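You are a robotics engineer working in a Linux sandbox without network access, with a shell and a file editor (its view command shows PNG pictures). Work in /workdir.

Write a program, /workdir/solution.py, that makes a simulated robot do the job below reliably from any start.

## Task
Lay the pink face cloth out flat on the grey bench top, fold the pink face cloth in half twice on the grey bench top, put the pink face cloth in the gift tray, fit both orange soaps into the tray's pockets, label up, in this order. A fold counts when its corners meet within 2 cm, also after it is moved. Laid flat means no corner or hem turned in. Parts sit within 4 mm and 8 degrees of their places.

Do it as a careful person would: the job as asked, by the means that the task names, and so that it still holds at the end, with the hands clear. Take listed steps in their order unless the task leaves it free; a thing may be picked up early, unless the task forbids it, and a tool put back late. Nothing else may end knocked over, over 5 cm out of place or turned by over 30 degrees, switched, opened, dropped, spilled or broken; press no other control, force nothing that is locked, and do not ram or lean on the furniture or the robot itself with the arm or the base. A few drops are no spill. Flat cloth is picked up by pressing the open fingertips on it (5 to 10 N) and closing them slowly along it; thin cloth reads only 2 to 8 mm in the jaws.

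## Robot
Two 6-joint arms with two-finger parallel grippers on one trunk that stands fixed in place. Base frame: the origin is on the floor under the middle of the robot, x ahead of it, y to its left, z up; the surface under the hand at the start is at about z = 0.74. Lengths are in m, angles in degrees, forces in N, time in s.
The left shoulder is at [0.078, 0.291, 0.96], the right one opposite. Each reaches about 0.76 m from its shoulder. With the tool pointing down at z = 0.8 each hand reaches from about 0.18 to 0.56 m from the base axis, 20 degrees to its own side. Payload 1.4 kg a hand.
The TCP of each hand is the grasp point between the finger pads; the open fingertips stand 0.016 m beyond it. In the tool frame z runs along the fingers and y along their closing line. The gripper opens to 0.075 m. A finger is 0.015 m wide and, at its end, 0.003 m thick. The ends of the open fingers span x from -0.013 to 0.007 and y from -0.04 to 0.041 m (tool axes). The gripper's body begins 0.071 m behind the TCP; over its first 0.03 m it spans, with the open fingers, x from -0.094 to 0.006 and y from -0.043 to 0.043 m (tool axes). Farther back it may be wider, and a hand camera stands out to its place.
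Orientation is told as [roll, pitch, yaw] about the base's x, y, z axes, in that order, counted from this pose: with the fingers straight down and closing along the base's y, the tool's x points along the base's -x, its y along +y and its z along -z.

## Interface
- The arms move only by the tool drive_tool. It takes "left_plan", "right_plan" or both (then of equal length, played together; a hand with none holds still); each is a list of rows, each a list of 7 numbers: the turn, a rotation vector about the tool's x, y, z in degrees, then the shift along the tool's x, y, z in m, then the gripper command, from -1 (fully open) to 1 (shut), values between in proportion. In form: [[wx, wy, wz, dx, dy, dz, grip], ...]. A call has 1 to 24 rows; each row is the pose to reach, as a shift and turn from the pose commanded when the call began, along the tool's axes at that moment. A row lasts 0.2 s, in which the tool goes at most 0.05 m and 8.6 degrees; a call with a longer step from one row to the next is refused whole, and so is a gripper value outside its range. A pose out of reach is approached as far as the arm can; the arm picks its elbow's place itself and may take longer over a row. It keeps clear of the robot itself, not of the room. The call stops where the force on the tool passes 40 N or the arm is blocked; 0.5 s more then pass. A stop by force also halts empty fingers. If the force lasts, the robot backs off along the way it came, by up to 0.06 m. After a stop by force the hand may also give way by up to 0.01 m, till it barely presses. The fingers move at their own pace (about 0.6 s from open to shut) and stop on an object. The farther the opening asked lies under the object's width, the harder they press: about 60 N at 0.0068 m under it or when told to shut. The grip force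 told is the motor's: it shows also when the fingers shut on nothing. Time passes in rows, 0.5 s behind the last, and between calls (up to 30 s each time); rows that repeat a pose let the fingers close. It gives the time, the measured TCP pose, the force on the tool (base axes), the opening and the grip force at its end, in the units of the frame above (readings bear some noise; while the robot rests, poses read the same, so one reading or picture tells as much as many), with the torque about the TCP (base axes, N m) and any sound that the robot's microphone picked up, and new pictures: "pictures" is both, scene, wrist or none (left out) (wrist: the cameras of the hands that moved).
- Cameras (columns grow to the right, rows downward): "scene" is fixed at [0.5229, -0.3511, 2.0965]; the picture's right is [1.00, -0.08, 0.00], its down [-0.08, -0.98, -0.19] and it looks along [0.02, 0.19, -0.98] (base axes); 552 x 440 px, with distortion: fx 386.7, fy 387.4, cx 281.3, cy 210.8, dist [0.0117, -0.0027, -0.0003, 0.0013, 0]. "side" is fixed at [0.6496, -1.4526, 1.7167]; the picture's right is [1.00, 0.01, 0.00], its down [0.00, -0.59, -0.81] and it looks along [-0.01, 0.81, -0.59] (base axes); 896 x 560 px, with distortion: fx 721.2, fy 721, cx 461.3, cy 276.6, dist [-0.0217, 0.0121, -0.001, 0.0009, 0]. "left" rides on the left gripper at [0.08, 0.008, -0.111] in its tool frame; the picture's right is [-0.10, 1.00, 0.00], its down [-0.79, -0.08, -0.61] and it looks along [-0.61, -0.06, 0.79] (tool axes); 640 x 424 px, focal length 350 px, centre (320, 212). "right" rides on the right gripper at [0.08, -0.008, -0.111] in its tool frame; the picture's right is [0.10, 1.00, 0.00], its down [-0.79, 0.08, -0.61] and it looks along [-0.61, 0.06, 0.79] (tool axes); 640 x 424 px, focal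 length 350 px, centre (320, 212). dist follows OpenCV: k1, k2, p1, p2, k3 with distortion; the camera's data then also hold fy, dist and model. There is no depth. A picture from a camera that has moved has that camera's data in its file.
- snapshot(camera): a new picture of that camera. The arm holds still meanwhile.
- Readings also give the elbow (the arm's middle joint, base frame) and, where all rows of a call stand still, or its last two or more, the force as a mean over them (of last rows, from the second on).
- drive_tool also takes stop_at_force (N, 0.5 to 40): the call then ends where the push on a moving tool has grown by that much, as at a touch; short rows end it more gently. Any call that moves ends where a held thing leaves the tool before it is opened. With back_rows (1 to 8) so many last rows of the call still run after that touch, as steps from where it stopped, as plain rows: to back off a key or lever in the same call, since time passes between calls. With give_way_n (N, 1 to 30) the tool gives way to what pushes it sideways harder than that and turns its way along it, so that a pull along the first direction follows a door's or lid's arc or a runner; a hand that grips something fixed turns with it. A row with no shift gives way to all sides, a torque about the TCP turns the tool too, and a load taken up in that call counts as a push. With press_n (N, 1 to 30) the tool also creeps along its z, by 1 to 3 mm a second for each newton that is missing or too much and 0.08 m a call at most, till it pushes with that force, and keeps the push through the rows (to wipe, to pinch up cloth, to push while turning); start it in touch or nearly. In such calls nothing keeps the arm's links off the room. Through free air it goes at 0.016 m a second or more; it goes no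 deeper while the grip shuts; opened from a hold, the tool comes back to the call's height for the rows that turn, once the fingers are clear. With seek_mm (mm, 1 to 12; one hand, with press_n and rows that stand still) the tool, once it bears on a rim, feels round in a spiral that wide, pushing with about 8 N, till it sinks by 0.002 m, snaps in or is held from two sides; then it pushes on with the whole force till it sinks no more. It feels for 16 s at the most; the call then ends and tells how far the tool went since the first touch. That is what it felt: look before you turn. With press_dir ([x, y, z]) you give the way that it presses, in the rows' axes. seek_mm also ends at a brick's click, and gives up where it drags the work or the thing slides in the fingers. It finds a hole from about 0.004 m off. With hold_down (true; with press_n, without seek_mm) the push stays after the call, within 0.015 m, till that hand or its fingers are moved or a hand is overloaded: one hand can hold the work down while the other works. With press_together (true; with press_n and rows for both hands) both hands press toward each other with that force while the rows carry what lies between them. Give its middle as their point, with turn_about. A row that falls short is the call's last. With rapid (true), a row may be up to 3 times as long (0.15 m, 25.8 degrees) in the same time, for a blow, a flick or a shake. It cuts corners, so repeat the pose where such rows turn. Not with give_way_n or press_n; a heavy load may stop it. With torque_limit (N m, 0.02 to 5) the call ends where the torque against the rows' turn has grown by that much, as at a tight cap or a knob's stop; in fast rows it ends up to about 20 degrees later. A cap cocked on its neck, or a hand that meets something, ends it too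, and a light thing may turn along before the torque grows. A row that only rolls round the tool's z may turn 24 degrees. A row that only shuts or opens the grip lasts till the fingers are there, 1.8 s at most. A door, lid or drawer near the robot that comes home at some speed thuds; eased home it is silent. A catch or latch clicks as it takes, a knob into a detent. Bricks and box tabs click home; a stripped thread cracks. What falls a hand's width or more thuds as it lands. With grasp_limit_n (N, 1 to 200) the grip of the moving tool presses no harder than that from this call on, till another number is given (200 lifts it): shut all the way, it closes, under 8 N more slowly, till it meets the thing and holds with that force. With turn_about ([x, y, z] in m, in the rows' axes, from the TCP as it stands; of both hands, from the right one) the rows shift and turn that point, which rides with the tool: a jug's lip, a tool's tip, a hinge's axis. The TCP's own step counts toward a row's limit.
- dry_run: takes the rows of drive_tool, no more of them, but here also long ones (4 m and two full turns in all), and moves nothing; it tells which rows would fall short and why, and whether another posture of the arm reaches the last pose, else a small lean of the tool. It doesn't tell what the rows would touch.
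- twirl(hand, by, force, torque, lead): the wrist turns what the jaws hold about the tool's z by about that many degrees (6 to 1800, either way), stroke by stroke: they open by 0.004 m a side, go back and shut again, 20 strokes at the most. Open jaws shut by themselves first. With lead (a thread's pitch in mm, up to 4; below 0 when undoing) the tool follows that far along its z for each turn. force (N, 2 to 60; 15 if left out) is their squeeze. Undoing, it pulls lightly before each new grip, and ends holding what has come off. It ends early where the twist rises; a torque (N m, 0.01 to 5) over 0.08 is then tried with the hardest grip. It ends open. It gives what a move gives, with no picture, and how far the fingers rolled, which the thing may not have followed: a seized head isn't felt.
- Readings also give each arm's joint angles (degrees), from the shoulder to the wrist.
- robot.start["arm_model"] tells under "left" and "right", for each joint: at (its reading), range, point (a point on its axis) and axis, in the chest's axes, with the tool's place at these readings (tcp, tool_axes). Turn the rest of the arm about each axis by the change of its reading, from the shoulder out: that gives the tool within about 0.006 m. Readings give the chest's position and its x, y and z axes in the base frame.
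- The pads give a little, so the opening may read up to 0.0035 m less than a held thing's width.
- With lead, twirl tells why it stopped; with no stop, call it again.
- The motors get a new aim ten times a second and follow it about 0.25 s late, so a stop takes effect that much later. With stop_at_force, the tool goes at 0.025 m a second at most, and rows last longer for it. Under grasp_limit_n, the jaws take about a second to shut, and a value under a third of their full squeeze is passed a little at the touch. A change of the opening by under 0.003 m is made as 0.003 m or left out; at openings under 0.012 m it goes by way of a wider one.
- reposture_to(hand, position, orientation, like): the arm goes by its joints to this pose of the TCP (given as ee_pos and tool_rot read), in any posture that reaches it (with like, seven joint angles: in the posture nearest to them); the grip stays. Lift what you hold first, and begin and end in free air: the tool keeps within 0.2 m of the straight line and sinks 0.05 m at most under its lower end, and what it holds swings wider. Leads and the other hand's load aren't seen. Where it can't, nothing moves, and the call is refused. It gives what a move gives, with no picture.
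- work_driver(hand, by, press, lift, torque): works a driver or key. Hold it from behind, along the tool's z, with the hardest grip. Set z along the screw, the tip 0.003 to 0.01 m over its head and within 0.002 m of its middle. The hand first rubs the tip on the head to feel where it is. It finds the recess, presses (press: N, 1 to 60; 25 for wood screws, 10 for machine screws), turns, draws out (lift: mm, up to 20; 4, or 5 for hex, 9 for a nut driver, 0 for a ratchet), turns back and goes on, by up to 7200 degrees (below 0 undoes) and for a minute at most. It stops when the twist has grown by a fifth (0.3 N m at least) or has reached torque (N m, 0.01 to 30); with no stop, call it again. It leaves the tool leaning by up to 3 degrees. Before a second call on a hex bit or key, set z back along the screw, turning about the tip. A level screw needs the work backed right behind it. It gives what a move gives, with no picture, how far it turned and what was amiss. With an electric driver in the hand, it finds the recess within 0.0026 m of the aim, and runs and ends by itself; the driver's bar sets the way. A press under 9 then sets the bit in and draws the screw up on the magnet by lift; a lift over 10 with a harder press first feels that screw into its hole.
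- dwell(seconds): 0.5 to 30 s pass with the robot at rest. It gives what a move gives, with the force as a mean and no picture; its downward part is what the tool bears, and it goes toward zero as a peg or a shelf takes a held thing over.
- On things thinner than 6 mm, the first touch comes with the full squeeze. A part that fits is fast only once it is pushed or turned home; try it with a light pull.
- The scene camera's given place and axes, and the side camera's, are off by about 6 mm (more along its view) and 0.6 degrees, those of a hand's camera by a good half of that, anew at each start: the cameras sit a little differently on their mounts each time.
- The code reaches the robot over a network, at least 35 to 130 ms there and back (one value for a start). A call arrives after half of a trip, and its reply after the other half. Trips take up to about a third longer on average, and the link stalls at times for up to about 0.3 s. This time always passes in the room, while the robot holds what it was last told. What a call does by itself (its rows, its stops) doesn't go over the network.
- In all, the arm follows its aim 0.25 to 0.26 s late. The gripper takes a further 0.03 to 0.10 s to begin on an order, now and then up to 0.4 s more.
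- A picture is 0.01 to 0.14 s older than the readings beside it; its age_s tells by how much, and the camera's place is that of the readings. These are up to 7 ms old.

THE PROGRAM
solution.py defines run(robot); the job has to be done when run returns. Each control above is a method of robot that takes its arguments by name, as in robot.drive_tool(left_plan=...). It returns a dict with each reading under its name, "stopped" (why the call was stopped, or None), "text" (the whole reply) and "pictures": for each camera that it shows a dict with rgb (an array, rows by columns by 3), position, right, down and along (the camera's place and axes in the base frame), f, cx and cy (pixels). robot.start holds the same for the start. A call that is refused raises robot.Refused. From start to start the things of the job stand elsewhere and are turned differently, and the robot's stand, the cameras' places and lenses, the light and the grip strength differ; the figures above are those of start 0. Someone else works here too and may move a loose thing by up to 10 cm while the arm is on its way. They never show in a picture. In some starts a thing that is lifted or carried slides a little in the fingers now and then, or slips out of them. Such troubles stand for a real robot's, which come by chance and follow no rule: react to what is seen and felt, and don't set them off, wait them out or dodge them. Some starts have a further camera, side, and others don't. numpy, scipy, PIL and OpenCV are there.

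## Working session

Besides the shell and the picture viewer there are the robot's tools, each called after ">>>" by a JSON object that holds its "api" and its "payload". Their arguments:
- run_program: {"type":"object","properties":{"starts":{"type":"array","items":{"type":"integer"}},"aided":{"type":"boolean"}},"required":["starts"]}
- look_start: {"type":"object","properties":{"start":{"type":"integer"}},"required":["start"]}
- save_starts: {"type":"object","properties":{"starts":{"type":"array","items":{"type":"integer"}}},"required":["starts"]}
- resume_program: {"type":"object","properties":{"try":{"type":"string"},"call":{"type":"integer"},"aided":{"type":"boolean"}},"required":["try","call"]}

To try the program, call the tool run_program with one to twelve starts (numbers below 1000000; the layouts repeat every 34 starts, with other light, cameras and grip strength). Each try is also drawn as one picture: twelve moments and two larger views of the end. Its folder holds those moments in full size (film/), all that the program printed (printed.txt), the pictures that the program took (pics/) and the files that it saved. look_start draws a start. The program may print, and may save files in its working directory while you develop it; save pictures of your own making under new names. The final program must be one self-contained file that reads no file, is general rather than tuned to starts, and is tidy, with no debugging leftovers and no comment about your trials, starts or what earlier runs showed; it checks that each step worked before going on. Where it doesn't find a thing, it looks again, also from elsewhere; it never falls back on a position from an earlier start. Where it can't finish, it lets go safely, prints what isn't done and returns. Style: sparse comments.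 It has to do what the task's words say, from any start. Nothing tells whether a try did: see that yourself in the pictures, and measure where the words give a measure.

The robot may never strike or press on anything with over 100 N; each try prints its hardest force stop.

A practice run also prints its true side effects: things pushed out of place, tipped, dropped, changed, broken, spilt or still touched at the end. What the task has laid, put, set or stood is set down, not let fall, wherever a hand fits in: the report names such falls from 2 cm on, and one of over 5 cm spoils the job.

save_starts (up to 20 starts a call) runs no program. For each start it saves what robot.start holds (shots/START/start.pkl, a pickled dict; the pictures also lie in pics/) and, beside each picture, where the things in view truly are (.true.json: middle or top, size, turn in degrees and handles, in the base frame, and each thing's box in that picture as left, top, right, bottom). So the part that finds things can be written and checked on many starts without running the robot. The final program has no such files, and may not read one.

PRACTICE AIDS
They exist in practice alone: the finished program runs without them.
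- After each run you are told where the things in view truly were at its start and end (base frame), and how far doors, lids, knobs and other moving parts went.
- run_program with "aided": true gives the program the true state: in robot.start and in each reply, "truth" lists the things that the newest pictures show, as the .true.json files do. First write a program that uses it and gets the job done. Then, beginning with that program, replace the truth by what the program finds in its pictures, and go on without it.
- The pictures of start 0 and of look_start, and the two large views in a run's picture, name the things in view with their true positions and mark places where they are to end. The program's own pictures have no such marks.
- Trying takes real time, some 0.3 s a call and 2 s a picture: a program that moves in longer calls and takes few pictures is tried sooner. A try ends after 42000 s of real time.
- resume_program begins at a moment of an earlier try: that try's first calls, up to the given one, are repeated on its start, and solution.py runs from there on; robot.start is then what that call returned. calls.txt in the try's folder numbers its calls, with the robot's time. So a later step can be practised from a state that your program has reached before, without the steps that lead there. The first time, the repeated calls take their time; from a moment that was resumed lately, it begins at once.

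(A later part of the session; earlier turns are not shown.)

```bash
cd /workdir; cat src/e_cloth.py
```

```text
# ---------------------------------------------------------------- the cloth

EDGE = {1: 0.003, 2: 0.013, 3: 0.009, 4: 0.02}


class Spot:
    """A pinch at `at`, steered by the outline's point `mark`.

    At an edge, one finger pins the cloth there while the other sweeps the edge `inward` against it;
    the hand leans as it closes, so that the sweeping finger stays `step` below the pinning one.
    """

    def __init__(self, at, mark, R, inward=None, step=0.0):
        self.at, self.mark, self.R, self.inward, self.step = at, mark, R, inward, step
        self.trim, self.radius = 0.0, 0.035

    def pads(self, pose, width):
        """The ends of the pinning and of the sweeping finger."""
        p, R = pose
        half = width / 2 * R[:, 1] * np.sign(R[:2, 1] @ self.inward)
        return tips(p, R) + half, tips(p, R) - half

    def stop(self, width, height, rock=0.0):
        """The fingertips' middle at an opening, with the lower one at a height, and the orientation."""
        if self.inward is None:
            return self.at, height, width, self.R
        lean = self.trim + math.asin(min((self.step + rock) / max(width, 0.016), VAR['most']))
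        R = turn_of(-lean * np.r_[left_of(self.inward), 0]) @ self.R
        back = width / 2 * R[:2, 1] * np.sign(R[:2, 1] @ self.inward)
        return self.at - back, height + width / 2 * abs(R[2, 1]), width, R


def pair_of_grasps(places, options, room):
    """The cheapest orientations for both hands that keep them apart: (cost, orientations), or None."""
    left, right = (options[h][:50] for h in HANDS)
    for cost, *turns in sorted(((a[0] + b[0], a[1], b[1]) for a in left for b in right), key=lambda p: p[0]):
        if gap_between(*[(over(places[h], 0, R), R) for h, R in zip(HANDS, turns)]) > room:
            return cost, dict(zip(HANDS, turns))
    return None


def swing_of(point, centre, to):
    """How far the cloth turns, like a trailer, when it is dragged by a point, and how much it may buckle."""
    angle = wrap(bearing(centre - point) - bearing(point - to))
    left = math.atan(math.tan(math.radians(angle / 2)) * math.exp(-norm(to - point) / 0.25))
    return 2 * math.degrees(left) - angle, max(abs(angle) - 65, 0)


class Cloth:
    def __init__(self, rig):
        self.rig = rig
        self.shift = {h: np.zeros(2) for h in HANDS}
        self.sighted = set()
        self.tried, self.doubled = [], []
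        self.tray = None
        self.near = np.array([0.31, 0.15])
        self.ahead = np.array([1.0, 0.0])

    def place(self, x, y):
        """A point of the work area, counted from the middle of its near side."""
        return self.near + x * self.ahead + y * left_of(self.ahead)

    def look(self):
        """The cloth's outline, with the hands out of the way; also keeps the work area clear of the tray."""
        self.tray = self.rig.search(find_tray, 'the tray')
        outline = self.rig.search(find_cloth, 'the cloth')
        self.near[1] = np.clip(points_of(self.tray, CUBE * TRAY)[:, 1].max() + 0.2, 0.15, 0.26)
        dev_outline(outline)  #DEV
        return outline

    def sight(self, hand, points, mark, radius=0.035, search=0.04, z=0.003):
        """Update where this hand finds what an outline shows; returns the change, or None."""
        change = match_outline(self.rig.hand_view(hand), points + self.shift[hand], mark + self.shift[hand],
                               radius, search if hand in self.sighted else 0.06, z)
        log('  sight', hand, None if change is None else (change * 1000).round(), (self.shift[hand] * 1000).round(), DBG.pop('match', ''))  #DEV
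        if change is not None:
            self.shift[hand] = self.shift[hand] + change
            self.sighted.add(hand)
            for other in set(HANDS) - self.sighted:
                self.shift[other] = 0.7 * self.shift[hand]
        return change

    def paths(self, ways, turns=None):
        """Poses that take the fingertips through stops (xy, height, opening, orientation), the wrists leaning apart."""
        paths = {h: [] for h in ways}
        for stops in zip(*ways.values()):
            axis = np.r_[left_of(unit(stops[0][0] - stops[-1][0])), 0]
            for tilt in np.radians(np.arange(0, 25, 2)):
                poses = [leaning(h, stop[0] + self.shift[h], stop[1],
                                 turn_of(SIGN[h] * tilt * axis) @ (stop[3] if len(stop) > 3 else turns[h]))
                         for h, stop in zip(ways, stops)]
                if len(poses) < 2 or gap_between(*poses) > 0.028:
                    break
            for hand, pose, stop in zip(ways, poses, stops):
                paths[hand].append((*pose, stop[2] if len(stop) > 2 else None))
        return paths

    def hover(self, shape, spots, width, layers):
        """Bring the open fingers over the spots as the hands' own cameras see them."""
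        rig, height = self.rig, 0.014 + 0.005 * layers

        def above(z):
            return self.paths({h: [s.stop(width, z)] for h, s in spots.items()})

        high = {h: path[0][:2] for h, path in above(height + 0.055).items()}
        if not rig.travel(high, width, then=above(height + 0.022), hold=1, pictures='wrist'):
            return False
        for look in range(3):
            changes = [self.sight(h, shape, s.mark, s.radius, z=EDGE[layers]) for h, s in spots.items()]
            if any(c is None for c in changes):
                return False
            if look and max(map(norm, changes)) < 0.008:
                break
            if not rig.move(above(height), step=0.012, hold=1, check=True):
                return False
            rig.settle(list(spots), 0.003, 2)
            rig.stay(list(spots), pictures='wrist')
        return True

    def gauge(self, hand, shape, spot, layers):
        """Note the point of the cloth on which the inner finger has come down; returns how far it is off."""
        p, R = self.rig.pose(hand)
        pad = spot.pads((p, R), self.rig.width(hand))[0]
        level = pad[2] + min(0.007 * R[2, 0], -0.013 * R[2, 0]) - BENCH
        self.sight(hand, shape, spot.mark, 0.022, 0.02, level + EDGE[layers] - EDGE[1])
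        off, spot.at = pad[:2] - self.shift[hand] - spot.at, pad[:2] - self.shift[hand]
        log(f'  gauge {hand[0]} in={off @ spot.inward * 1000:.1f} side={off @ left_of(spot.inward) * 1000:.1f} level={level * 1000:.1f}')  #DEV
        return off

    def pinch(self, shape, spots, width, layers=1, exact=False, push=6.0):
        """Pinch the cloth at the spots; False if it is not there or not caught."""
        rig = self.rig
        if not self.hover(shape, spots, width, layers):
            return False

        def close(hands, widths, lift=0.0, rock=0.0, **options):
            paths = self.paths({h: [s.stop(w, lift + 0.001, rock) for w in widths] for h, s in spots.items()})
            return rig.move({h: paths[h] for h in hands}, **options)

        def touch(rock, finger, **options):
            """Bear down on one finger alone; returns the heights at which it is read."""
            close(spots, [width], 0.0 if finger else 0.003 * layers - 0.001, rock, step=0.008)
            close(spots, [width], 0.0, rock, push=VAR['feel'], hold=2, **options)
            dev_show(rig, list(spots), 'touch')  #DEV
            return {h: s.pads(rig.pose(h), width)[finger][2] for h, s in spots.items()}

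        if exact:
            bench, clear = touch(0.007, 1), 0.004 + 0.005 * layers
            for tries in range(3):
                shifts, wanted = dict(self.shift), {h: s.at for h, s in spots.items()}
                close(spots, [width], clear, -0.005, step=0.012)
                cloth = touch(-0.005, 0, pictures='wrist')
                offs = {h: self.gauge(h, shape, s, layers) for h, s in spots.items()}
                if tries == 2 or all(abs(offs[h] @ s.inward) < 0.006 and norm(offs[h]) < 0.01 for h, s in spots.items()):
                    break
                log('NOTE again')  #DEV
                close(spots, [width], clear, -0.005, step=0.012)
                for hand, spot in spots.items():
                    spot.at, self.shift[hand] = wanted[hand], shifts[hand] - 0.8 * offs[hand]
            for hand, spot in spots.items():
                spot.trim = np.clip(cloth[hand] - bench[hand] - spot.step - VAR['bias'][layers], -0.005, 0.005) / width
                log(f'  LEVEL {hand[0]} layers={layers} bench={(bench[hand] - BENCH) * 1000:.1f} step={(cloth[hand] - bench[hand]) * 1000:.1f} trim={math.degrees(spot.trim):.1f}')  #DEV
        elif not close(spots, [width], step=0.008):
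            return False
        # Small changes of the opening get lost, so the last one is large.
        widths = [*np.linspace(width, 0.013, math.ceil((width - 0.013) / 0.0045) + 1), VAR['shut'] * exact]
        while VAR.get('chunks') and len(widths) > 3: close(spots, widths[:3], push=push, pictures='wrist'); widths = widths[3:]  #DEV
        if not close(spots, widths, push=push, hold=3):
            close(spots, [0], push=push, hold=2)
        dev_show(rig, list(spots), 'pinch')  #DEV
        slack = [h for h in spots if rig.squeeze(h) < 5]
        if slack:
            close(slack, [0.008, 0], push=push, hold=3)
            dev_show(rig, slack, 'regrip')  #DEV
        return all(rig.width(h) > 0.001 for h in spots)

    def carry(self, ways, turns=None, step=0.02, **options):
        """Take the fingertips through their stops; False if the cloth is lost on the way."""
        done = self.rig.move(self.paths(ways, turns), step=step, check=True, **options)
        dev_show(self.rig, list(ways), 'carry')  #DEV
        return done and all(self.rig.width(h) > 0.0008 for h in ways)

    def let_go(self, hands, width=0.045):
        """Bring whatever is held down to the bench, open and lift off."""
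        rig = self.rig
        paths = {}
        for hand in hands:
            p, R = rig.arms[hand].goal
            if tips(p, R)[2] > BENCH + 0.045 and 0.0008 < rig.width(hand) < 0.025:
                paths[hand] = [(*leaning(hand, tips(p, R)[:2], 0.04, R), None)]
        if paths:
            rig.move(paths)
        poses = {h: rig.arms[h].goal for h in hands if rig.arms[h].width < 0.025}
        if poses:
            rig.move({h: [(p + f * width / 2 * abs(R[2, 1]) * UP, R, f * width) for f in (0.3, 0.65, 1)]
                      for h, (p, R) in poses.items()}, hold=1)
        rig.rise(hands, 0.1)

    # Spreading

    def staleness(self, xy):
        return sum(norm(xy - old) < 0.03 for old in self.tried[-10:] + 4 * self.doubled)

    def hems(self, outline):
        """Pairs of corners that may be the ends of one hem: (doubt, corner, next corner), the likeliest first."""
        corners, found = outline.corners, []
        for i, a in enumerate(corners):
            for b in (corners[(i + k) % len(corners)] for k in (1, 2, 3)[:len(corners) - 1]):
                length = norm(b.xy - a.xy)
                doubt = (abs(length - CLOTH) + outline.bulge(a, b)
                         + 0.002 * (max(a.angle - 100, 0) + max(b.angle - 100, 0)))
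                if doubt < 0.065 and length < CLOTH + 0.02:
                    found.append((1000 * doubt + 5 * (self.staleness(a.xy) + self.staleness(b.xy)), a, b))
        return sorted(found, key=lambda f: f[0])

    def lay_stop(self, hand, x, z):
        return self.place(0.025 + x, SIGN[hand] * (CLOTH / 2 - 0.018)), z

    def hem_holds(self, a, b):
        """Ways for both hands to take a hem by its ends: (cost, spots, orientations at the end)."""
        inward = left_of(unit(b.xy - a.xy))
        for pair, by_edge in itertools.product(((a, b), (b, a)), (True, False)):
            ends, side = dict(zip(HANDS, pair)), unit(pair[0].xy - pair[1].xy)
            square = wrap(bearing(left_of(self.ahead)) - bearing(side))
            if abs(square) > 68:
                continue
            if by_edge:
                places = {h: c.xy - SIGN[h] * 0.018 * side + 0.012 * inward for h, c in ends.items()}
                options = {h: grasps(h, places[h] + self.shift[h], along(inward, 7), 20) for h in HANDS}
            else:
                places = {h: c.xy + 0.02 * c.inward for h, c in ends.items()}
                options = {h: grasps(h, places[h] + self.shift[h], across(c.inward), 40) for h, c in ends.items()}
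            for hand in HANDS:
                xy, z = self.lay_stop(hand, 0, 0)
                finals = [tool(yaw_of(R) + square, 12) for _, R in options[hand]]
                options[hand] = [o for o, R in zip(options[hand], finals)
                                 if abs(wrap(yaw_of(R) - bearing(xy - base_of(hand)[:2]))) < 106]
            found = pair_of_grasps(places, options, 0.025)
            if found:
                cost, turns = found
                spots = {h: Spot(places[h] + 0.016 * inward, c.xy, turns[h], inward) if by_edge
                         else Spot(places[h], c.xy, turns[h]) for h, c in ends.items()}
                cost = 0.2 * cost + 0.1 * abs(square) + (0 if by_edge else VAR['corner'] + 20 * (pair[0] is b))
                yield cost, spots, {h: tool(yaw_of(turns[h]) + square, 12) for h in HANDS}

    def hang_and_lay(self, outline, spots, turns):
        """Lift a hem till the cloth hangs free, then draw it down flat toward the robot."""
        log('LAY', 'corner' if spots['left'].inward is None else 'edge', 'rapid' * (VAR['k'] % 2), *[s.mark.round(2) for s in spots.values()])  #DEV

        def ways(stops):
            return {h: [self.lay_stop(h, x, z) for x, z in stops] for h in HANDS}

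        marks = [s.mark for s in spots.values()]
        self.tried += marks
        if self.pinch(outline.points, spots, 0.044):
            doubled = [s.mark for h, s in spots.items() if self.rig.width(h) > 0.0051]
            if doubled and len(self.doubled) < 3:
                log('NOTE doubled')  #DEV
                self.doubled += doubled
                return self.let_go(HANDS)
            self.doubled = []
            up = ways([(0.15, 0.2), (0.26, 0.31), (0.34, 0.295)])
            if (self.carry({h: [(s.at, 0.05)] for h, s in spots.items()}, {h: s.R for h, s in spots.items()})
                    and self.carry(up, turns, 0.03, hold=3)):
                dev_side(self.rig)  #DEV
                if VAR['k'] % 2:
                    self.carry(ways([(0.34, 0.275), (0.34, 0.275), (0.25, 0.24), (0.16, 0.165), (0.095, 0.09), (0.06, 0.055),
                                     (0.035, 0.032), (0.015, 0.017), (0, 0.008)]), turns, 0.12, rapid=True)
                else:
                    self.carry(ways([(0.34, 0.26), (0.22, 0.21), (0.13, 0.11), (0.045, 0.035), (0, 0.008)]), turns, 0.03)
        self.let_go(HANDS)

    def drags_to_bring(self, outline, a, b):
        """Drags by either end of a hem, costed by how well it then lies for both hands."""
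        drags = []
        for corner, other, sign in ((a, b, 1), (b, a, -1)):
            for x in np.arange(0.0, 0.26, 0.03):
                for y in np.arange(-0.13, 0.2, 0.03):
< truncated lines 280-287 >
..., corner, to))
        return drags

    def drags_to_open(self, outline):
        """Long outward drags, by the corners that look most like the cloth's own."""
        drags = []
        for corner in outline.corners:
            for x, y, cost in ((-0.03, 0.12, 0), (-0.03, 0.04, 3), (0, -0.12, 15), (0.24, 0.17, 45), (0.2, -0.1, 55)):
                to = self.place(x, y)
                way = to - corner.xy
                if norm(way) > 0.08:
                    cost += (2 * max(corner.angle - 100, 0) + 15 * self.staleness(corner.xy)
                             + 20 * unit(way) @ corner.inward + 250 * (corner.xy - outline.centre) @ self.ahead
                             + 200 * max(0.23 - norm(way), 0) + 1.5 * swing_of(corner.xy, outline.centre, to)[1])
                    drags.append((cost, corner, to))
        return drags

    def within_reach(self, drags):
        """For each corner its cheapest drag that a hand can make: (hand, spot, where to)."""
        options, done = {}, set()
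        for _, corner, to in sorted(drags, key=lambda d: d[0]):
            at = corner.xy + 0.02 * corner.inward
            if corner not in options:
                options[corner] = [(*o, h) for h in HANDS
                                   for o in grasps(h, at + self.shift[h], across(corner.inward), 60)[:1]]
            usable = [o for o in options[corner] if norm(to - base_of(o[2])[:2]) < 0.62]
            if usable and corner not in done:
                done.add(corner)
                _, R, hand = min(usable, key=lambda o: o[0])
                yield hand, Spot(at, corner.xy, R), to

    def drag(self, outline, hand, spot, to):
        self.tried.append(spot.mark)
        self.doubled = []
        log('PULL', hand, spot.mark, to)  #DEV
        if self.pinch(outline.points, {hand: spot}, 0.044, 3):
            way, azimuth = to - spot.mark, bearing(to - base_of(hand)[:2])
            yaw = wrap(yaw_of(spot.R) - azimuth) + swing_of(spot.mark, outline.centre, to)[0]
            if self.carry({hand: [(spot.at + 0.15 * way, 0.04)]}, {hand: spot.R}, 0.03):
                self.carry({hand: [(spot.at + 0.9 * way, 0.025), (spot.at + way, 0.007)]},
                           {hand: tool(azimuth + np.clip(yaw, -95, 95))}, 0.03)
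        self.let_go([hand])

    def moves(self, outline):
        """The moves that may spread the cloth further, the best first."""
        hems = self.hems(outline) if outline.area > 0.56 * CLOTH ** 2 else []
        holds = [(doubt + cost, *hold) for doubt, *hem in hems[:4] for cost, *hold in self.hem_holds(*hem)]
        log('  holds', [round(h[0]) for h in holds], [round(h[0]) for h in hems])  #DEV
        for cost, *hold in sorted(holds, key=lambda h: h[0])[:3]:
            if cost < hems[0][0] + 55:
                yield self.hang_and_lay, *hold
        for drags in [self.drags_to_bring(outline, *hem[1:]) for hem in hems[:1]] + [self.drags_to_open(outline)]:
            for drag in self.within_reach(drags):
                yield self.drag, *drag

    def spread(self):
        """Work on the cloth till it lies flat where both hands can fold it."""
        before, stuck = None, 0
        for _ in range(VAR['attempts']):
            outline = self.look()
            if outline.is_flat() and self.near_corners(outline):
                return outline
            stuck = stuck + 1 if before and outline.is_like(before) else 0
            before = outline
            moves = list(itertools.islice(self.moves(outline), stuck // 2 + 1))
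            if not moves:
                raise Failed('no corner of the cloth is within reach')
            move, *details = moves[stuck // 2 % len(moves)]
            move(outline, *details)
        raise Failed('the cloth does not lie flat')

    # Folding

    def frame_of(self, outline):
        """The outline's corners, near left, near right, far right, far left, and its axes."""
        quad = outline.quad()
        quad = np.roll(quad, -int(np.argmin((quad + np.roll(quad, -1, 0)) @ self.ahead)), 0)
        return quad, unit(quad[2] + quad[3] - quad[0] - quad[1]), unit(quad[0] + quad[3] - quad[1] - quad[2])

    def steady(self, hand, *poses, least=-12):
        """Orientations of one pitch for the fingertips at places (xy, yaw, roll), or None."""
        for pitch in sorted(range(least, 45, 2), key=abs):
            turns = [tool(yaw, pitch, roll) for _, yaw, roll in poses]
            places = [xy + self.shift[hand] for xy, *_ in poses]
            if all(reaches(hand, over(xy + k * unit(xy - base_of(hand)[:2]), z, R), R)
                   for xy, R in zip(places, turns) for k, z in ((-0.006, -0.02), (0.012, 0), (0.012, 0.04))):
                return turns
        return None

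    def near_corners(self, outline):
        """The pinches for the first fold and the orientations at its end, if the flat cloth lies well for it."""
        quad, u, v = self.frame_of(outline)
        if norm((quad[0] + quad[1]) / 2 - self.near) > 0.07 or u @ self.ahead < 0.95:
            return None
        spots, turns = {}, {}
        for hand, corner in zip(HANDS, quad):
            s = SIGN[hand]
            at, yaw = corner - s * VAR['s1'] * v + VAR['d1'] * u, bearing(-s * v)
            found = self.steady(hand, (at - 0.01 * u, yaw, s * 5),
                                (at + (0.23 - VAR['slide']) * u, yaw, 0), least=VAR.get("least", 4))
            if not found:
                return None
            spots[hand], turns[hand] = Spot(at, corner, found[1], u, VAR['step1']), found[1]
        return spots, turns

    def unroll(self, pins, level, width, rock, push=0.0):
        """Undo a pinch: one finger pins the layers down while the other lets their edge out."""
        def stops(pin, widths, lift=0.0):
            return [pin.stop(w, level + lift, rock(w)) for w in widths]

        widths = np.linspace(0.014, width, math.ceil((width - 0.014) / VAR['unstep']) + 1)
        self.carry({h: stops(s, widths) for h, s in pins.items()}, hold=1, push=push, pictures='wrist')
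        dev_track('pinned', self, *VAR['uv'])  #DEV
        self.carry({h: [stops(s, [width], z)[0] for z in (0.009, 0.022, 0.047)] for h, s in pins.items()}, pictures='wrist')

    def lay_on(self, shape, marks, ends, turns, way, height, layers, low=False):
        """Bring held edges down short of `ends`, draw them up to there by sight and let them unroll."""
        rig = self.rig

        def short(*stops):
            return {h: [(xy - x * way, height + z, *rest) for x, z, *rest in stops] for h, xy in ends.items()}

        for look, (search, stops) in enumerate(VAR['lay']):
            dev_track('lay', self, *VAR['uv'])  #DEV
            if len(ends) == 1: dev_state('watch', *VAR['uv'])  #DEV
            changes = [self.sight(h, shape, marks[h], 0.022, search, EDGE[layers] + 0.001) for h in ends]
            if look > 2 and all(c is None or c @ way < 0.0025 for c in changes):
                break
            if not self.carry(short(*stops), turns, 0.012, hold=1):
                return
            rig.settle(list(ends), 0.002, 2)
            rig.stay(HANDS, pictures='wrist')
        dev_track('placed', self, *VAR['uv'])  #DEV
        if low:
            pins = {h: Spot(xy - 0.003 * way, None, tool(yaw_of(turns[h]), math.degrees(math.asin(-turns[h][2, 0]))), -way) for h, xy in ends.items()}
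            self.carry({h: [s.stop(0.006, low)[:2] + (None, s.R)] for h, s in pins.items()}, None, 0.008, hold=1, pictures='wrist')
            dev_track('low', self, *VAR['uv'])  #DEV
            self.unroll(pins, low, 0.04 + 0.006 * layers, lambda w: -0.3 * w)
        else:
            self.carry(short((-0.005, 0.003, 0.016), (-0.012, 0.008, 0.03), (-0.02, 0.016, 0.045), (-0.025, 0.03, 0.055)), turns, pictures='wrist')
        dev_track('open', self, *VAR['uv'])  #DEV

    def outlook(self, hand, xy, way, slope, distance, other=None):
        """A pose from which a hand's camera looks along `way`, down by `slope`, at a point of the cloth."""
        target = np.r_[xy + self.shift[hand], BENCH + 0.012]
        ray = np.r_[way * math.cos(math.radians(slope)), -math.sin(math.radians(slope))]
        for back, above in itertools.product(np.arange(0, 0.15, 0.02), (26, 20, 32, 14)):
            R = tool(bearing(way), 90 - slope - above)
            p = target - (distance + back) * ray - R @ [0.08, -0.008, -0.111] * 1 if hand == 'right' else target - (distance + back) * ray - R @ [0.08, 0.008, -0.111]
            if (tips(p, R)[2] > BENCH + 0.058 and reaches(hand, p, R)
                    and (other is None or gap_between((p, R), other) > 0.03)):
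                return p, R
        return None

    def first_fold(self, outline):
        """Lift the near hem till the rest has slid closer, then lay it on the far hem."""
        log('FOLD1')  #DEV
        quad, u, v = self.frame_of(outline)
        dev_order(quad); VAR['uv'] = u, v  #DEV
        spots, turns = self.near_corners(outline)
        shifts = self.shift
        if self.pinch(quad, spots, VAR['d1'] + 0.012, exact=True, push=VAR['push1']):
            dev_bite(self, spots, u, v)  #DEV
            slid, shifts = quad - VAR['slide'] * u, dict(self.shift)
            marks = dict(zip(HANDS, slid[:1:-1]))
            grips = {h: s.at - s.mark for h, s in spots.items()}
            ends = {h: marks[h] + g + (VAR['past'] + SIGN[h] * VAR['skew'] - 2 * g @ u) * u + VAR['o'] * v for h, g in grips.items()}
            if self.carry({h: [(s.at + 0.003 * u, 0.03), (s.at + VAR['topx'] * u, VAR['top']),
                               (ends[h] - 0.085 * u, 0.1)] for h, s in spots.items()},
                          turns, hold=1, pictures='wrist'):
                self.lay_on(slid, marks, ends, turns, u, VAR['h1'], 1, VAR['low1'])
        self.let_go(HANDS)
        self.shift = shifts

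    def second_fold(self, outline):
        """Lay the strip's left end on its right one."""
        log('FOLD2')  #DEV
        hand = 'left'
        quad, u, v = self.frame_of(outline)
        VAR['uv'] = u, v  #DEV
        bite, inset = VAR['d2'], VAR['s2']
        left, right = unit(quad[0] - quad[3]), unit(quad[1] - quad[2])
        edge, end = quad[3] + inset * left, quad[2] + inset * right
        turns = self.steady(hand, (edge, bearing(u), 0), (end + bite * v, bearing(u), VAR['out2']), least=VAR['least2'])
        if not turns:
            raise Failed('the folded cloth is out of reach')
        spot, shifts = Spot(edge - bite * v, quad[3] + 0.5 * inset * left, turns[0], -v, VAR['step2']), self.shift
        if self.pinch(quad, {hand: spot}, bite + 0.014, 2, True, push=VAR['push2']):
            self.rig.stay([hand], pictures='wrist'); dev_track('pinch', self, u, v)  #DEV
            grip, shifts = spot.at - edge, dict(self.shift)
            end = end + grip - (VAR['past2'] + 2 * grip @ v) * v + VAR['u2'] * u

            post = self.outlook('right', quad[2] - VAR['post'] * u, v, 32, 0.26, (over(end + self.shift[hand] - 0.015 * v, 0.03, turns[1]), turns[1]))
            log('  post', post and (post[0], round(norm(post[0][:2] - quad[2]), 3)))  #DEV
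            if post:
                self.rig.travel({'right': post}, SPAN)

            def way(stops):
                return {hand: [(spot.at + f * (end - spot.at), z) for f, z in stops]}

            if (self.carry({hand: [(spot.at - 0.004 * v, 0.025, None, spot.stop(0, 0)[3])]})
                    and self.carry(way([(0.3, 0.085), (0.45, 0.095)]), {hand: turns[0]}, pictures='wrist')
                    and not dev_track('top', self, u, v)  #DEV
                    and self.carry(way([(0.55, 0.095)]), {hand: turns[1]}, hold=1)):
                self.rig.stay(HANDS, pictures='wrist')
                self.lay_on(quad, {hand: quad[2]}, {hand: end}, {hand: turns[1]}, -v, VAR['h2'], 2, VAR['low2'])
        self.let_go([hand])
        self.shift = shifts

    def stow(self, outline):
        """Take the packet by its open side and draw it down into the tray."""
        log('STOW')  #DEV
        rig, hand = self.rig, 'right'
        quad, u, v = self.frame_of(outline)
        bite = VAR['d3']
        at = quad[2] + VAR['s3'] * unit(quad[1] - quad[2]) + bite * v
        azimuth = bearing(self.tray[0] - base_of(hand)) + 35

        def landing(tray, at):
            trail, overhang = heading(azimuth + wrap(bearing(tray[1][:, 0]) - azimuth, 90)), quad.mean(0) - at
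            return points_of(tray, BED)[:2] - (overhang @ v + VAR['back3']) * trail + (overhang @ u) * left_of(trail), trail

        end, trail = landing(self.tray, at)
        poses = (at - 0.025 * v, bearing(u), 8), (at, bearing(u), 40), (end, bearing(trail) - 90, VAR['out3'])
        turns = self.steady(hand, *poses) or self.steady(hand, *poses[:2])
        if not turns:
            raise Failed('the folded cloth is out of reach')
        spot = Spot(at, quad[2] - 0.03 * u, turn_of(math.radians(8) * np.r_[-u, 0]) @ turns[0], v, VAR['step3'])
        leant = turn_of(math.radians(VAR['out3']) * np.r_[u, 0]) @ spot.R

        def down(tray, stops):
            end, trail = landing(tray, spot.at)
            return ({hand: [(end + x * trail, *rest) for x, *rest in stops]},
                    {hand: rz(math.radians(bearing(trail) - bearing(v))) @ leant})

        rig.travel({hand: self.paths(*down(self.tray, [(0.02, 0.1)]))[hand][0][:2]}, 0.06, hold=1, pictures='wrist')
        shift = np.r_[self.shift[hand], 0]
        seen = sight_tray(rig.hand_view(hand), (self.tray[0] + shift, self.tray[1]))
        log('  tray', None if seen is None else (seen[0] - self.tray[0] - shift) * 1000); DBG.clear()  #DEV
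        if self.pinch(quad, {hand: spot}, bite + 0.018, 4, True, push=VAR['push3']):
            tray = self.tray if seen is None else (seen[0] - np.r_[self.shift[hand], 0], seen[1])
            rig.stay([hand], pictures='wrist')  #DEV
            dev_gaps('held', u, v)  #DEV
            if (self.carry({hand: [(spot.at + 0.005 * v, 0.05, None, spot.stop(0, 0)[3]), (spot.at + 0.025 * v, 0.1), (spot.at + 0.02 * v, 0.15)]},
                           {hand: leant}, pictures='wrist')
                    and self.carry(*down(tray, [(VAR['down'][0][0], 0.15)]), 0.025, hold=1, pictures='wrist')):
                dev_side(rig)  #DEV
                if self.carry(*down(tray, VAR['down']), 0.014, hold=1, pictures='wrist'):
                    VAR['uv'] = -left_of(trail), trail; dev_gaps('down', *VAR['uv'])  #DEV
                    end, trail = landing(tray, spot.at)
                    pin = Spot(end, None, rz(math.radians(bearing(trail) - bearing(v))) @ spot.R, trail, VAR['unstep3'])
                    pin.trim, width = spot.trim, bite + 0.016
                    self.carry({hand: [pin.stop(0.011, VAR['low3'] + 0.007)[:2] + (None, pin.stop(0.011, 0)[3])]}, None, 0.008, hold=1, pictures='wrist')
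                    dev_gaps('low', *VAR['uv']); dev_show(rig, hand, 'low')  #DEV
                    self.unroll({hand: pin}, VAR['low3'], width, lambda w: 0.0, VAR['unpush'])
        self.let_go([hand], 0.05)
```

```bash
cd /workdir; sed -n 275,292p src/e_cloth.py; cat src/c_rig.py
```

```text
        """Drags by either end of a hem, costed by how well it then lies for both hands."""
        drags = []
        for corner, other, sign in ((a, b, 1), (b, a, -1)):
            for x in np.arange(0.0, 0.26, 0.03):
                for y in np.arange(-0.13, 0.2, 0.03):
                    to = self.place(x, y)
                    swing, buckle = swing_of(corner.xy, outline.centre, to)
                    if buckle < 20 and norm(to - corner.xy) > 0.05:
                        end = to + rz(math.radians(swing))[:2, :2] @ (other.xy - corner.xy)
                        cost = (norm(to - self.place(0.04, 0.13 * sign)) ** 2
                                + norm(end - self.place(0.04, -0.13 * sign)) ** 2
                                + 20 * min((end - self.near) @ self.ahead + 0.03, 0) ** 2)
                        drags.append((cost + 0.01 * self.staleness(corner.xy) + 0.001 * buckle, corner, to))
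        return drags

    def drags_to_open(self, outline):
        """Long outward drags, by the corners that look most like the cloth's own."""
        drags = []
# ---------------------------------------------------------------- motion

class Arm:
    """What one arm was told, what it is meant to do, and how it lags."""

    def __init__(self, pose, width):
        self.sent = self.goal = pose
        self.width = width
        self.adrift = False
        self.side = np.zeros(6)
        self.lead = np.array([-FRICTION, FRICTION])
        self.mounts = []
        self.grey = None


class Rig:
    """Moves the hands through absolute poses, leading each joint by its friction."""

    def __init__(self, robot):
        self.robot = robot
        self.reply = robot.start
        self.scene = None, None
        self.has_side = 'side' in self.reply.get('pictures', {})
        self.arms = {h: Arm(self.pose(h), 0.0 if self.squeeze(h) > 3 else self.width(h)) for h in HANDS}
        for hand in HANDS:
            if hand in self.reply.get('pictures', {}):
                self.hand_view(hand)

    def pose(self, hand):
        R = Rot.from_euler('xyz', self.reply[hand + '_tool_rot'], degrees=True).as_matrix() @ DOWN
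        return np.array(self.reply[hand + '_ee_pos'], float), R

    def width(self, hand):
        return self.reply[hand + '_width']

    def squeeze(self, hand):
        return self.reply[hand + '_finger_force']

    def aims(self, hand, poses, push):
        arm = self.arms[hand]
        before, aims = inverse(hand, *arm.goal), []
        for p, R, width in poses:
            q = inverse(hand, p, R)
            if q is not None and before is not None:
                arm.side = np.clip(arm.side + (q - before) / math.radians(0.25), -1, 1)
                lead = arm.lead.mean(0) + arm.side * (arm.lead[1] - arm.lead[0]) / 2
                if push:
                    lead = lead - push * forward(hand, q)[2][2] / STIFFNESS
                p, R, _ = forward(hand, q + lead)
            aims.append((p, R, width))
            before = q
        return aims

    @staticmethod
    def subdivide(starts, paths, step, degrees):
        rows, now = {h: [] for h in paths}, dict(starts)
        for stops in zip(*paths.values()):
            legs, count = {}, 1
            for hand, stop in zip(paths, stops):
                p0, R0, w0 = now[hand]
                now[hand] = p, R, w = [old if new is None else new for old, new in zip(now[hand], stop)]
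                legs[hand] = p0, R0, w0, p - p0, turn_between(R0, R), w - w0
                count = max(count, math.ceil(norm(p - p0) / step - 1e-6),
                            math.ceil(math.degrees(norm(legs[hand][4])) / degrees - 1e-6))
            for hand, (p0, R0, w0, dp, dr, dw) in legs.items():
                rows[hand] += [(p0 + f * dp, R0 @ turn_of(f * dr), w0 + f * dw)
                               for f in np.arange(1, count + 1) / count]
        return rows

    def plans(self, rows):
        plans = {}
        for hand, poses in rows.items():
            (p0, R0), before = self.arms[hand].sent, np.zeros(3)
            plan = plans[hand + '_plan'] = []
            for p, R, width in poses:
                turn = np.degrees(turn_between(R0, R))
                before = min((turn, turn - 360 * unit(turn)), key=lambda t: norm(t - before))
                plan.append(np.r_[before, R0.T @ (p - p0), np.clip(round(1 - 2 * width / SPAN, 4), -1, 1)].tolist())
        return plans

    def feasible(self, rows):
        sparse = {h: r[::-math.ceil(len(r) / 24)][::-1] for h, r in rows.items()}
        text = self.robot.dry_run(**self.plans(sparse))['text']
        if 'fall short' in text: log('  | DRY', text[:200])  #DEV
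        return 'fall short' not in text

    def move(self, paths, step=0.03, push=0.0, hold=0, check=False, pictures=None, **options):
        """Play paths of (position, orientation, opening), None keeping a value; True if not cut short."""
        arms = {h: self.arms[h] for h in paths}
        sides = {h: a.side for h, a in arms.items()}
        pace = 3 if options.get('rapid') else 1
        poses = self.subdivide({h: (*a.goal, a.width) for h, a in arms.items()}, paths, step, 7.5 * pace)
        aims = {h: self.aims(h, poses[h], push) for h in arms}
        rows = self.subdivide({h: (*a.sent, a.width) for h, a in arms.items()}, aims, 0.049 * pace, 8.4 * pace)
        if check and not self.feasible(rows):
            for hand, arm in arms.items():
                arm.side = sides[hand]
            return False
        rows = {h: r + r[-1:] * hold for h, r in rows.items()}
        left = len(next(iter(rows.values())))
        while left:
            done = min(left, 24)
            extra = {'pictures': pictures} if pictures and done == left else {}
            self.reply = self.robot.drive_tool(**self.plans({h: r[:done] for h, r in rows.items()}),
                                               **options, **extra)
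            dev_reply(self.reply)  #DEV
            short = re.findall(r'out of reach.*?row (\d+).*?short by ([\d.]+) m', self.reply['text'])
            if short:
                done = min(int(row) for row, _ in short)
            for hand, arm in arms.items():
                *arm.sent, arm.width = rows[hand][done - 1]
                arm.adrift |= bool(short)
            if self.reply['stopped'] or any(float(by) > 0.003 for _, by in short):
                for hand, arm in arms.items():
                    arm.goal, arm.side = self.pose(hand), np.zeros(6)
                    if self.reply['stopped']:
                        arm.sent = arm.goal
                return False
            rows, left = {h: r[done:] for h, r in rows.items()}, left - done
        for hand, arm in arms.items():
            arm.goal = poses[hand][-1][:2]
        return True

    def stay(self, hands, rows=1, **options):
        return self.move({h: [(None, None, None)] * rows for h in hands}, **options)

    def grip(self, hands, width, **options):
        return self.move({h: [(None, None, width)] for h in hands}, **options)

    def travel(self, goals, width=None, then=None, **options):
        """Go to poses through free air along the joints' own arcs, and on through `then`."""
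        paths = {}
        for hand, goal in goals.items():
            q0, q1 = inverse(hand, *self.arms[hand].goal), inverse(hand, *goal)
            paths[hand] = [(*goal, width)] if q0 is None else (q0, q1)
        count = 1
        for hand, ends in paths.items():
            if len(ends) == 2:
                (p0, R0), (p1, R1) = self.arms[hand].goal, goals[hand]
                count = max(count, math.ceil(norm(p1 - p0) / 0.037),
                            math.ceil(math.degrees(norm(turn_between(R0, R1))) / 7))
        for hand, ends in paths.items():
            if len(ends) == 2:
                floor = min(self.arms[hand].goal[0][2], goals[hand][0][2])
                steps = [forward(hand, ends[0] + (ends[1] - ends[0]) * k / count)[:2] for k in range(1, count + 1)]
                paths[hand] = [(np.r_[p[:2], max(p[2], floor)], R, width) for p, R in steps]
            else:
                paths[hand] = ends * count
            paths[hand] += then[hand] if then else []
        return self.move(paths, step=0.044, check=True, **options)

    def settle(self, hands, within=0.002, tries=3, **options):
        """Work off what the joints' friction has left of the error."""
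        for _ in range(tries):
            astray = []
            for hand in hands:
                arm, now = self.arms[hand], self.pose(hand)
                if norm(now[0] - arm.goal[0]) < within and norm(turn_between(now[1], arm.goal[1])) < 0.02:
                    continue
                wanted, reached = inverse(hand, *arm.goal), inverse(hand, *now)
                if wanted is None or reached is None:
                    continue
                astray.append(hand)
                for j, error in enumerate(wanted - reached):
                    if abs(error) > math.radians(0.07):
                        if abs(arm.side[j]) > 0.9:
                            arm.lead[int(arm.side[j] > 0), j] += 0.9 * error
                        arm.side[j] = math.copysign(1, error)
                arm.lead = np.clip(arm.lead, np.array([-FRICTION, FRICTION]) - 0.025,
                                   np.array([-FRICTION, FRICTION]) + 0.025)
            if not astray:
                break
            self.stay(hands, 2, **options)

    def rise(self, hands, height, width=None):
        """Straight up until the fingertips are that high."""
        paths = {}
        for hand in hands:
            p, R = self.arms[hand].goal
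            end = tips(p, R)
            if end[2] < BENCH + height - 0.002:
                paths[hand] = [(*leaning(hand, end[:2], height, R), width)]
        return self.move(paths) if paths else True

    def park(self, hands=HANDS):
        """Out of the way at the sides, with open fingers."""
        goals = {}
        for hand in hands:
            R = tool(55 * SIGN[hand])
            goal = over((0.21, 0.53 * SIGN[hand]), 0.17, R), R
            if norm(self.arms[hand].goal[0] - goal[0]) > 0.01:
                goals[hand] = goal
        self.rise(goals, 0.1)
        if goals and not self.travel(goals, SPAN):
            for hand in goals:
                self.arms[hand].adrift = True
        for hand, (p, R) in goals.items():
            arm = self.arms[hand]
            if arm.adrift:
                rpy = Rot.from_matrix(R @ DOWN).as_euler('xyz', degrees=True)
                try:
                    self.reply = self.robot.reposture_to(hand=hand, position=p.tolist(), orientation=rpy.tolist())
                except self.robot.Refused:
                    continue
                dev_show(self, hand, 'reposture')  #DEV
                arm.sent = arm.goal = self.pose(hand) if self.reply['stopped'] else (p, R)
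                arm.side, arm.adrift = np.zeros(6), False

    def hand_view(self, hand):
        """The hand camera's picture in the last reply, placed by the fingertips that it shows."""
        if hand not in self.reply.get('pictures', {}):
            self.stay([hand], pictures='wrist')
        arm, view = self.arms[hand], View(self.reply['pictures'][hand])
        p, R = self.pose(hand)
        if self.width(hand) > 0.035 and self.squeeze(hand) < 2:
            error = view.mount_error(p, R, self.width(hand))
            if error is not None:
                arm.mounts.append(error)
        if arm.mounts:
            view.at = view.at + R @ np.median(arm.mounts, 0)
        view.hide_gripper(p, R, self.width(hand))
        view.balance()
        return view

    def fixed_view(self, camera='scene'):
        reply = self.robot.snapshot(camera=camera)
        dev_reply(reply)  #DEV
        view = View(reply['pictures'][camera])
        ahead = [[0.3, -0.3, BENCH], [0.75, -0.3, BENCH], [0.75, 0.35, BENCH], [0.3, 0.35, BENCH]]
        region = cv2.fillConvexPoly(np.zeros_like(view.seen), view.pixels(ahead).astype(np.int32), 1)
        view.balance(region > 0)
        return view

    def outlooks(self):
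        """Views of the bench: the scene camera's first, then those from elsewhere."""
        self.park()
        if self.scene[0] is not self.reply:
            self.scene = self.reply, self.fixed_view()
        yield self.scene[1]
        yield self.fixed_view()
        if self.has_side:
            yield self.fixed_view('side')
        for y in (0.25, 0.0):
            for hand in HANDS:
                R = tool(0, 55)
                if self.travel({hand: leaning(hand, (0.4, y * SIGN[hand]), 0.4, R)}, hold=1, pictures='wrist'):
                    view = self.hand_view(hand)
                    self.park()
                    yield view

    def search(self, finder, what):
        for view in self.outlooks():
            found = finder(view)
            if found:
                return found
        raise Failed(f'{what} is not to be seen')
```

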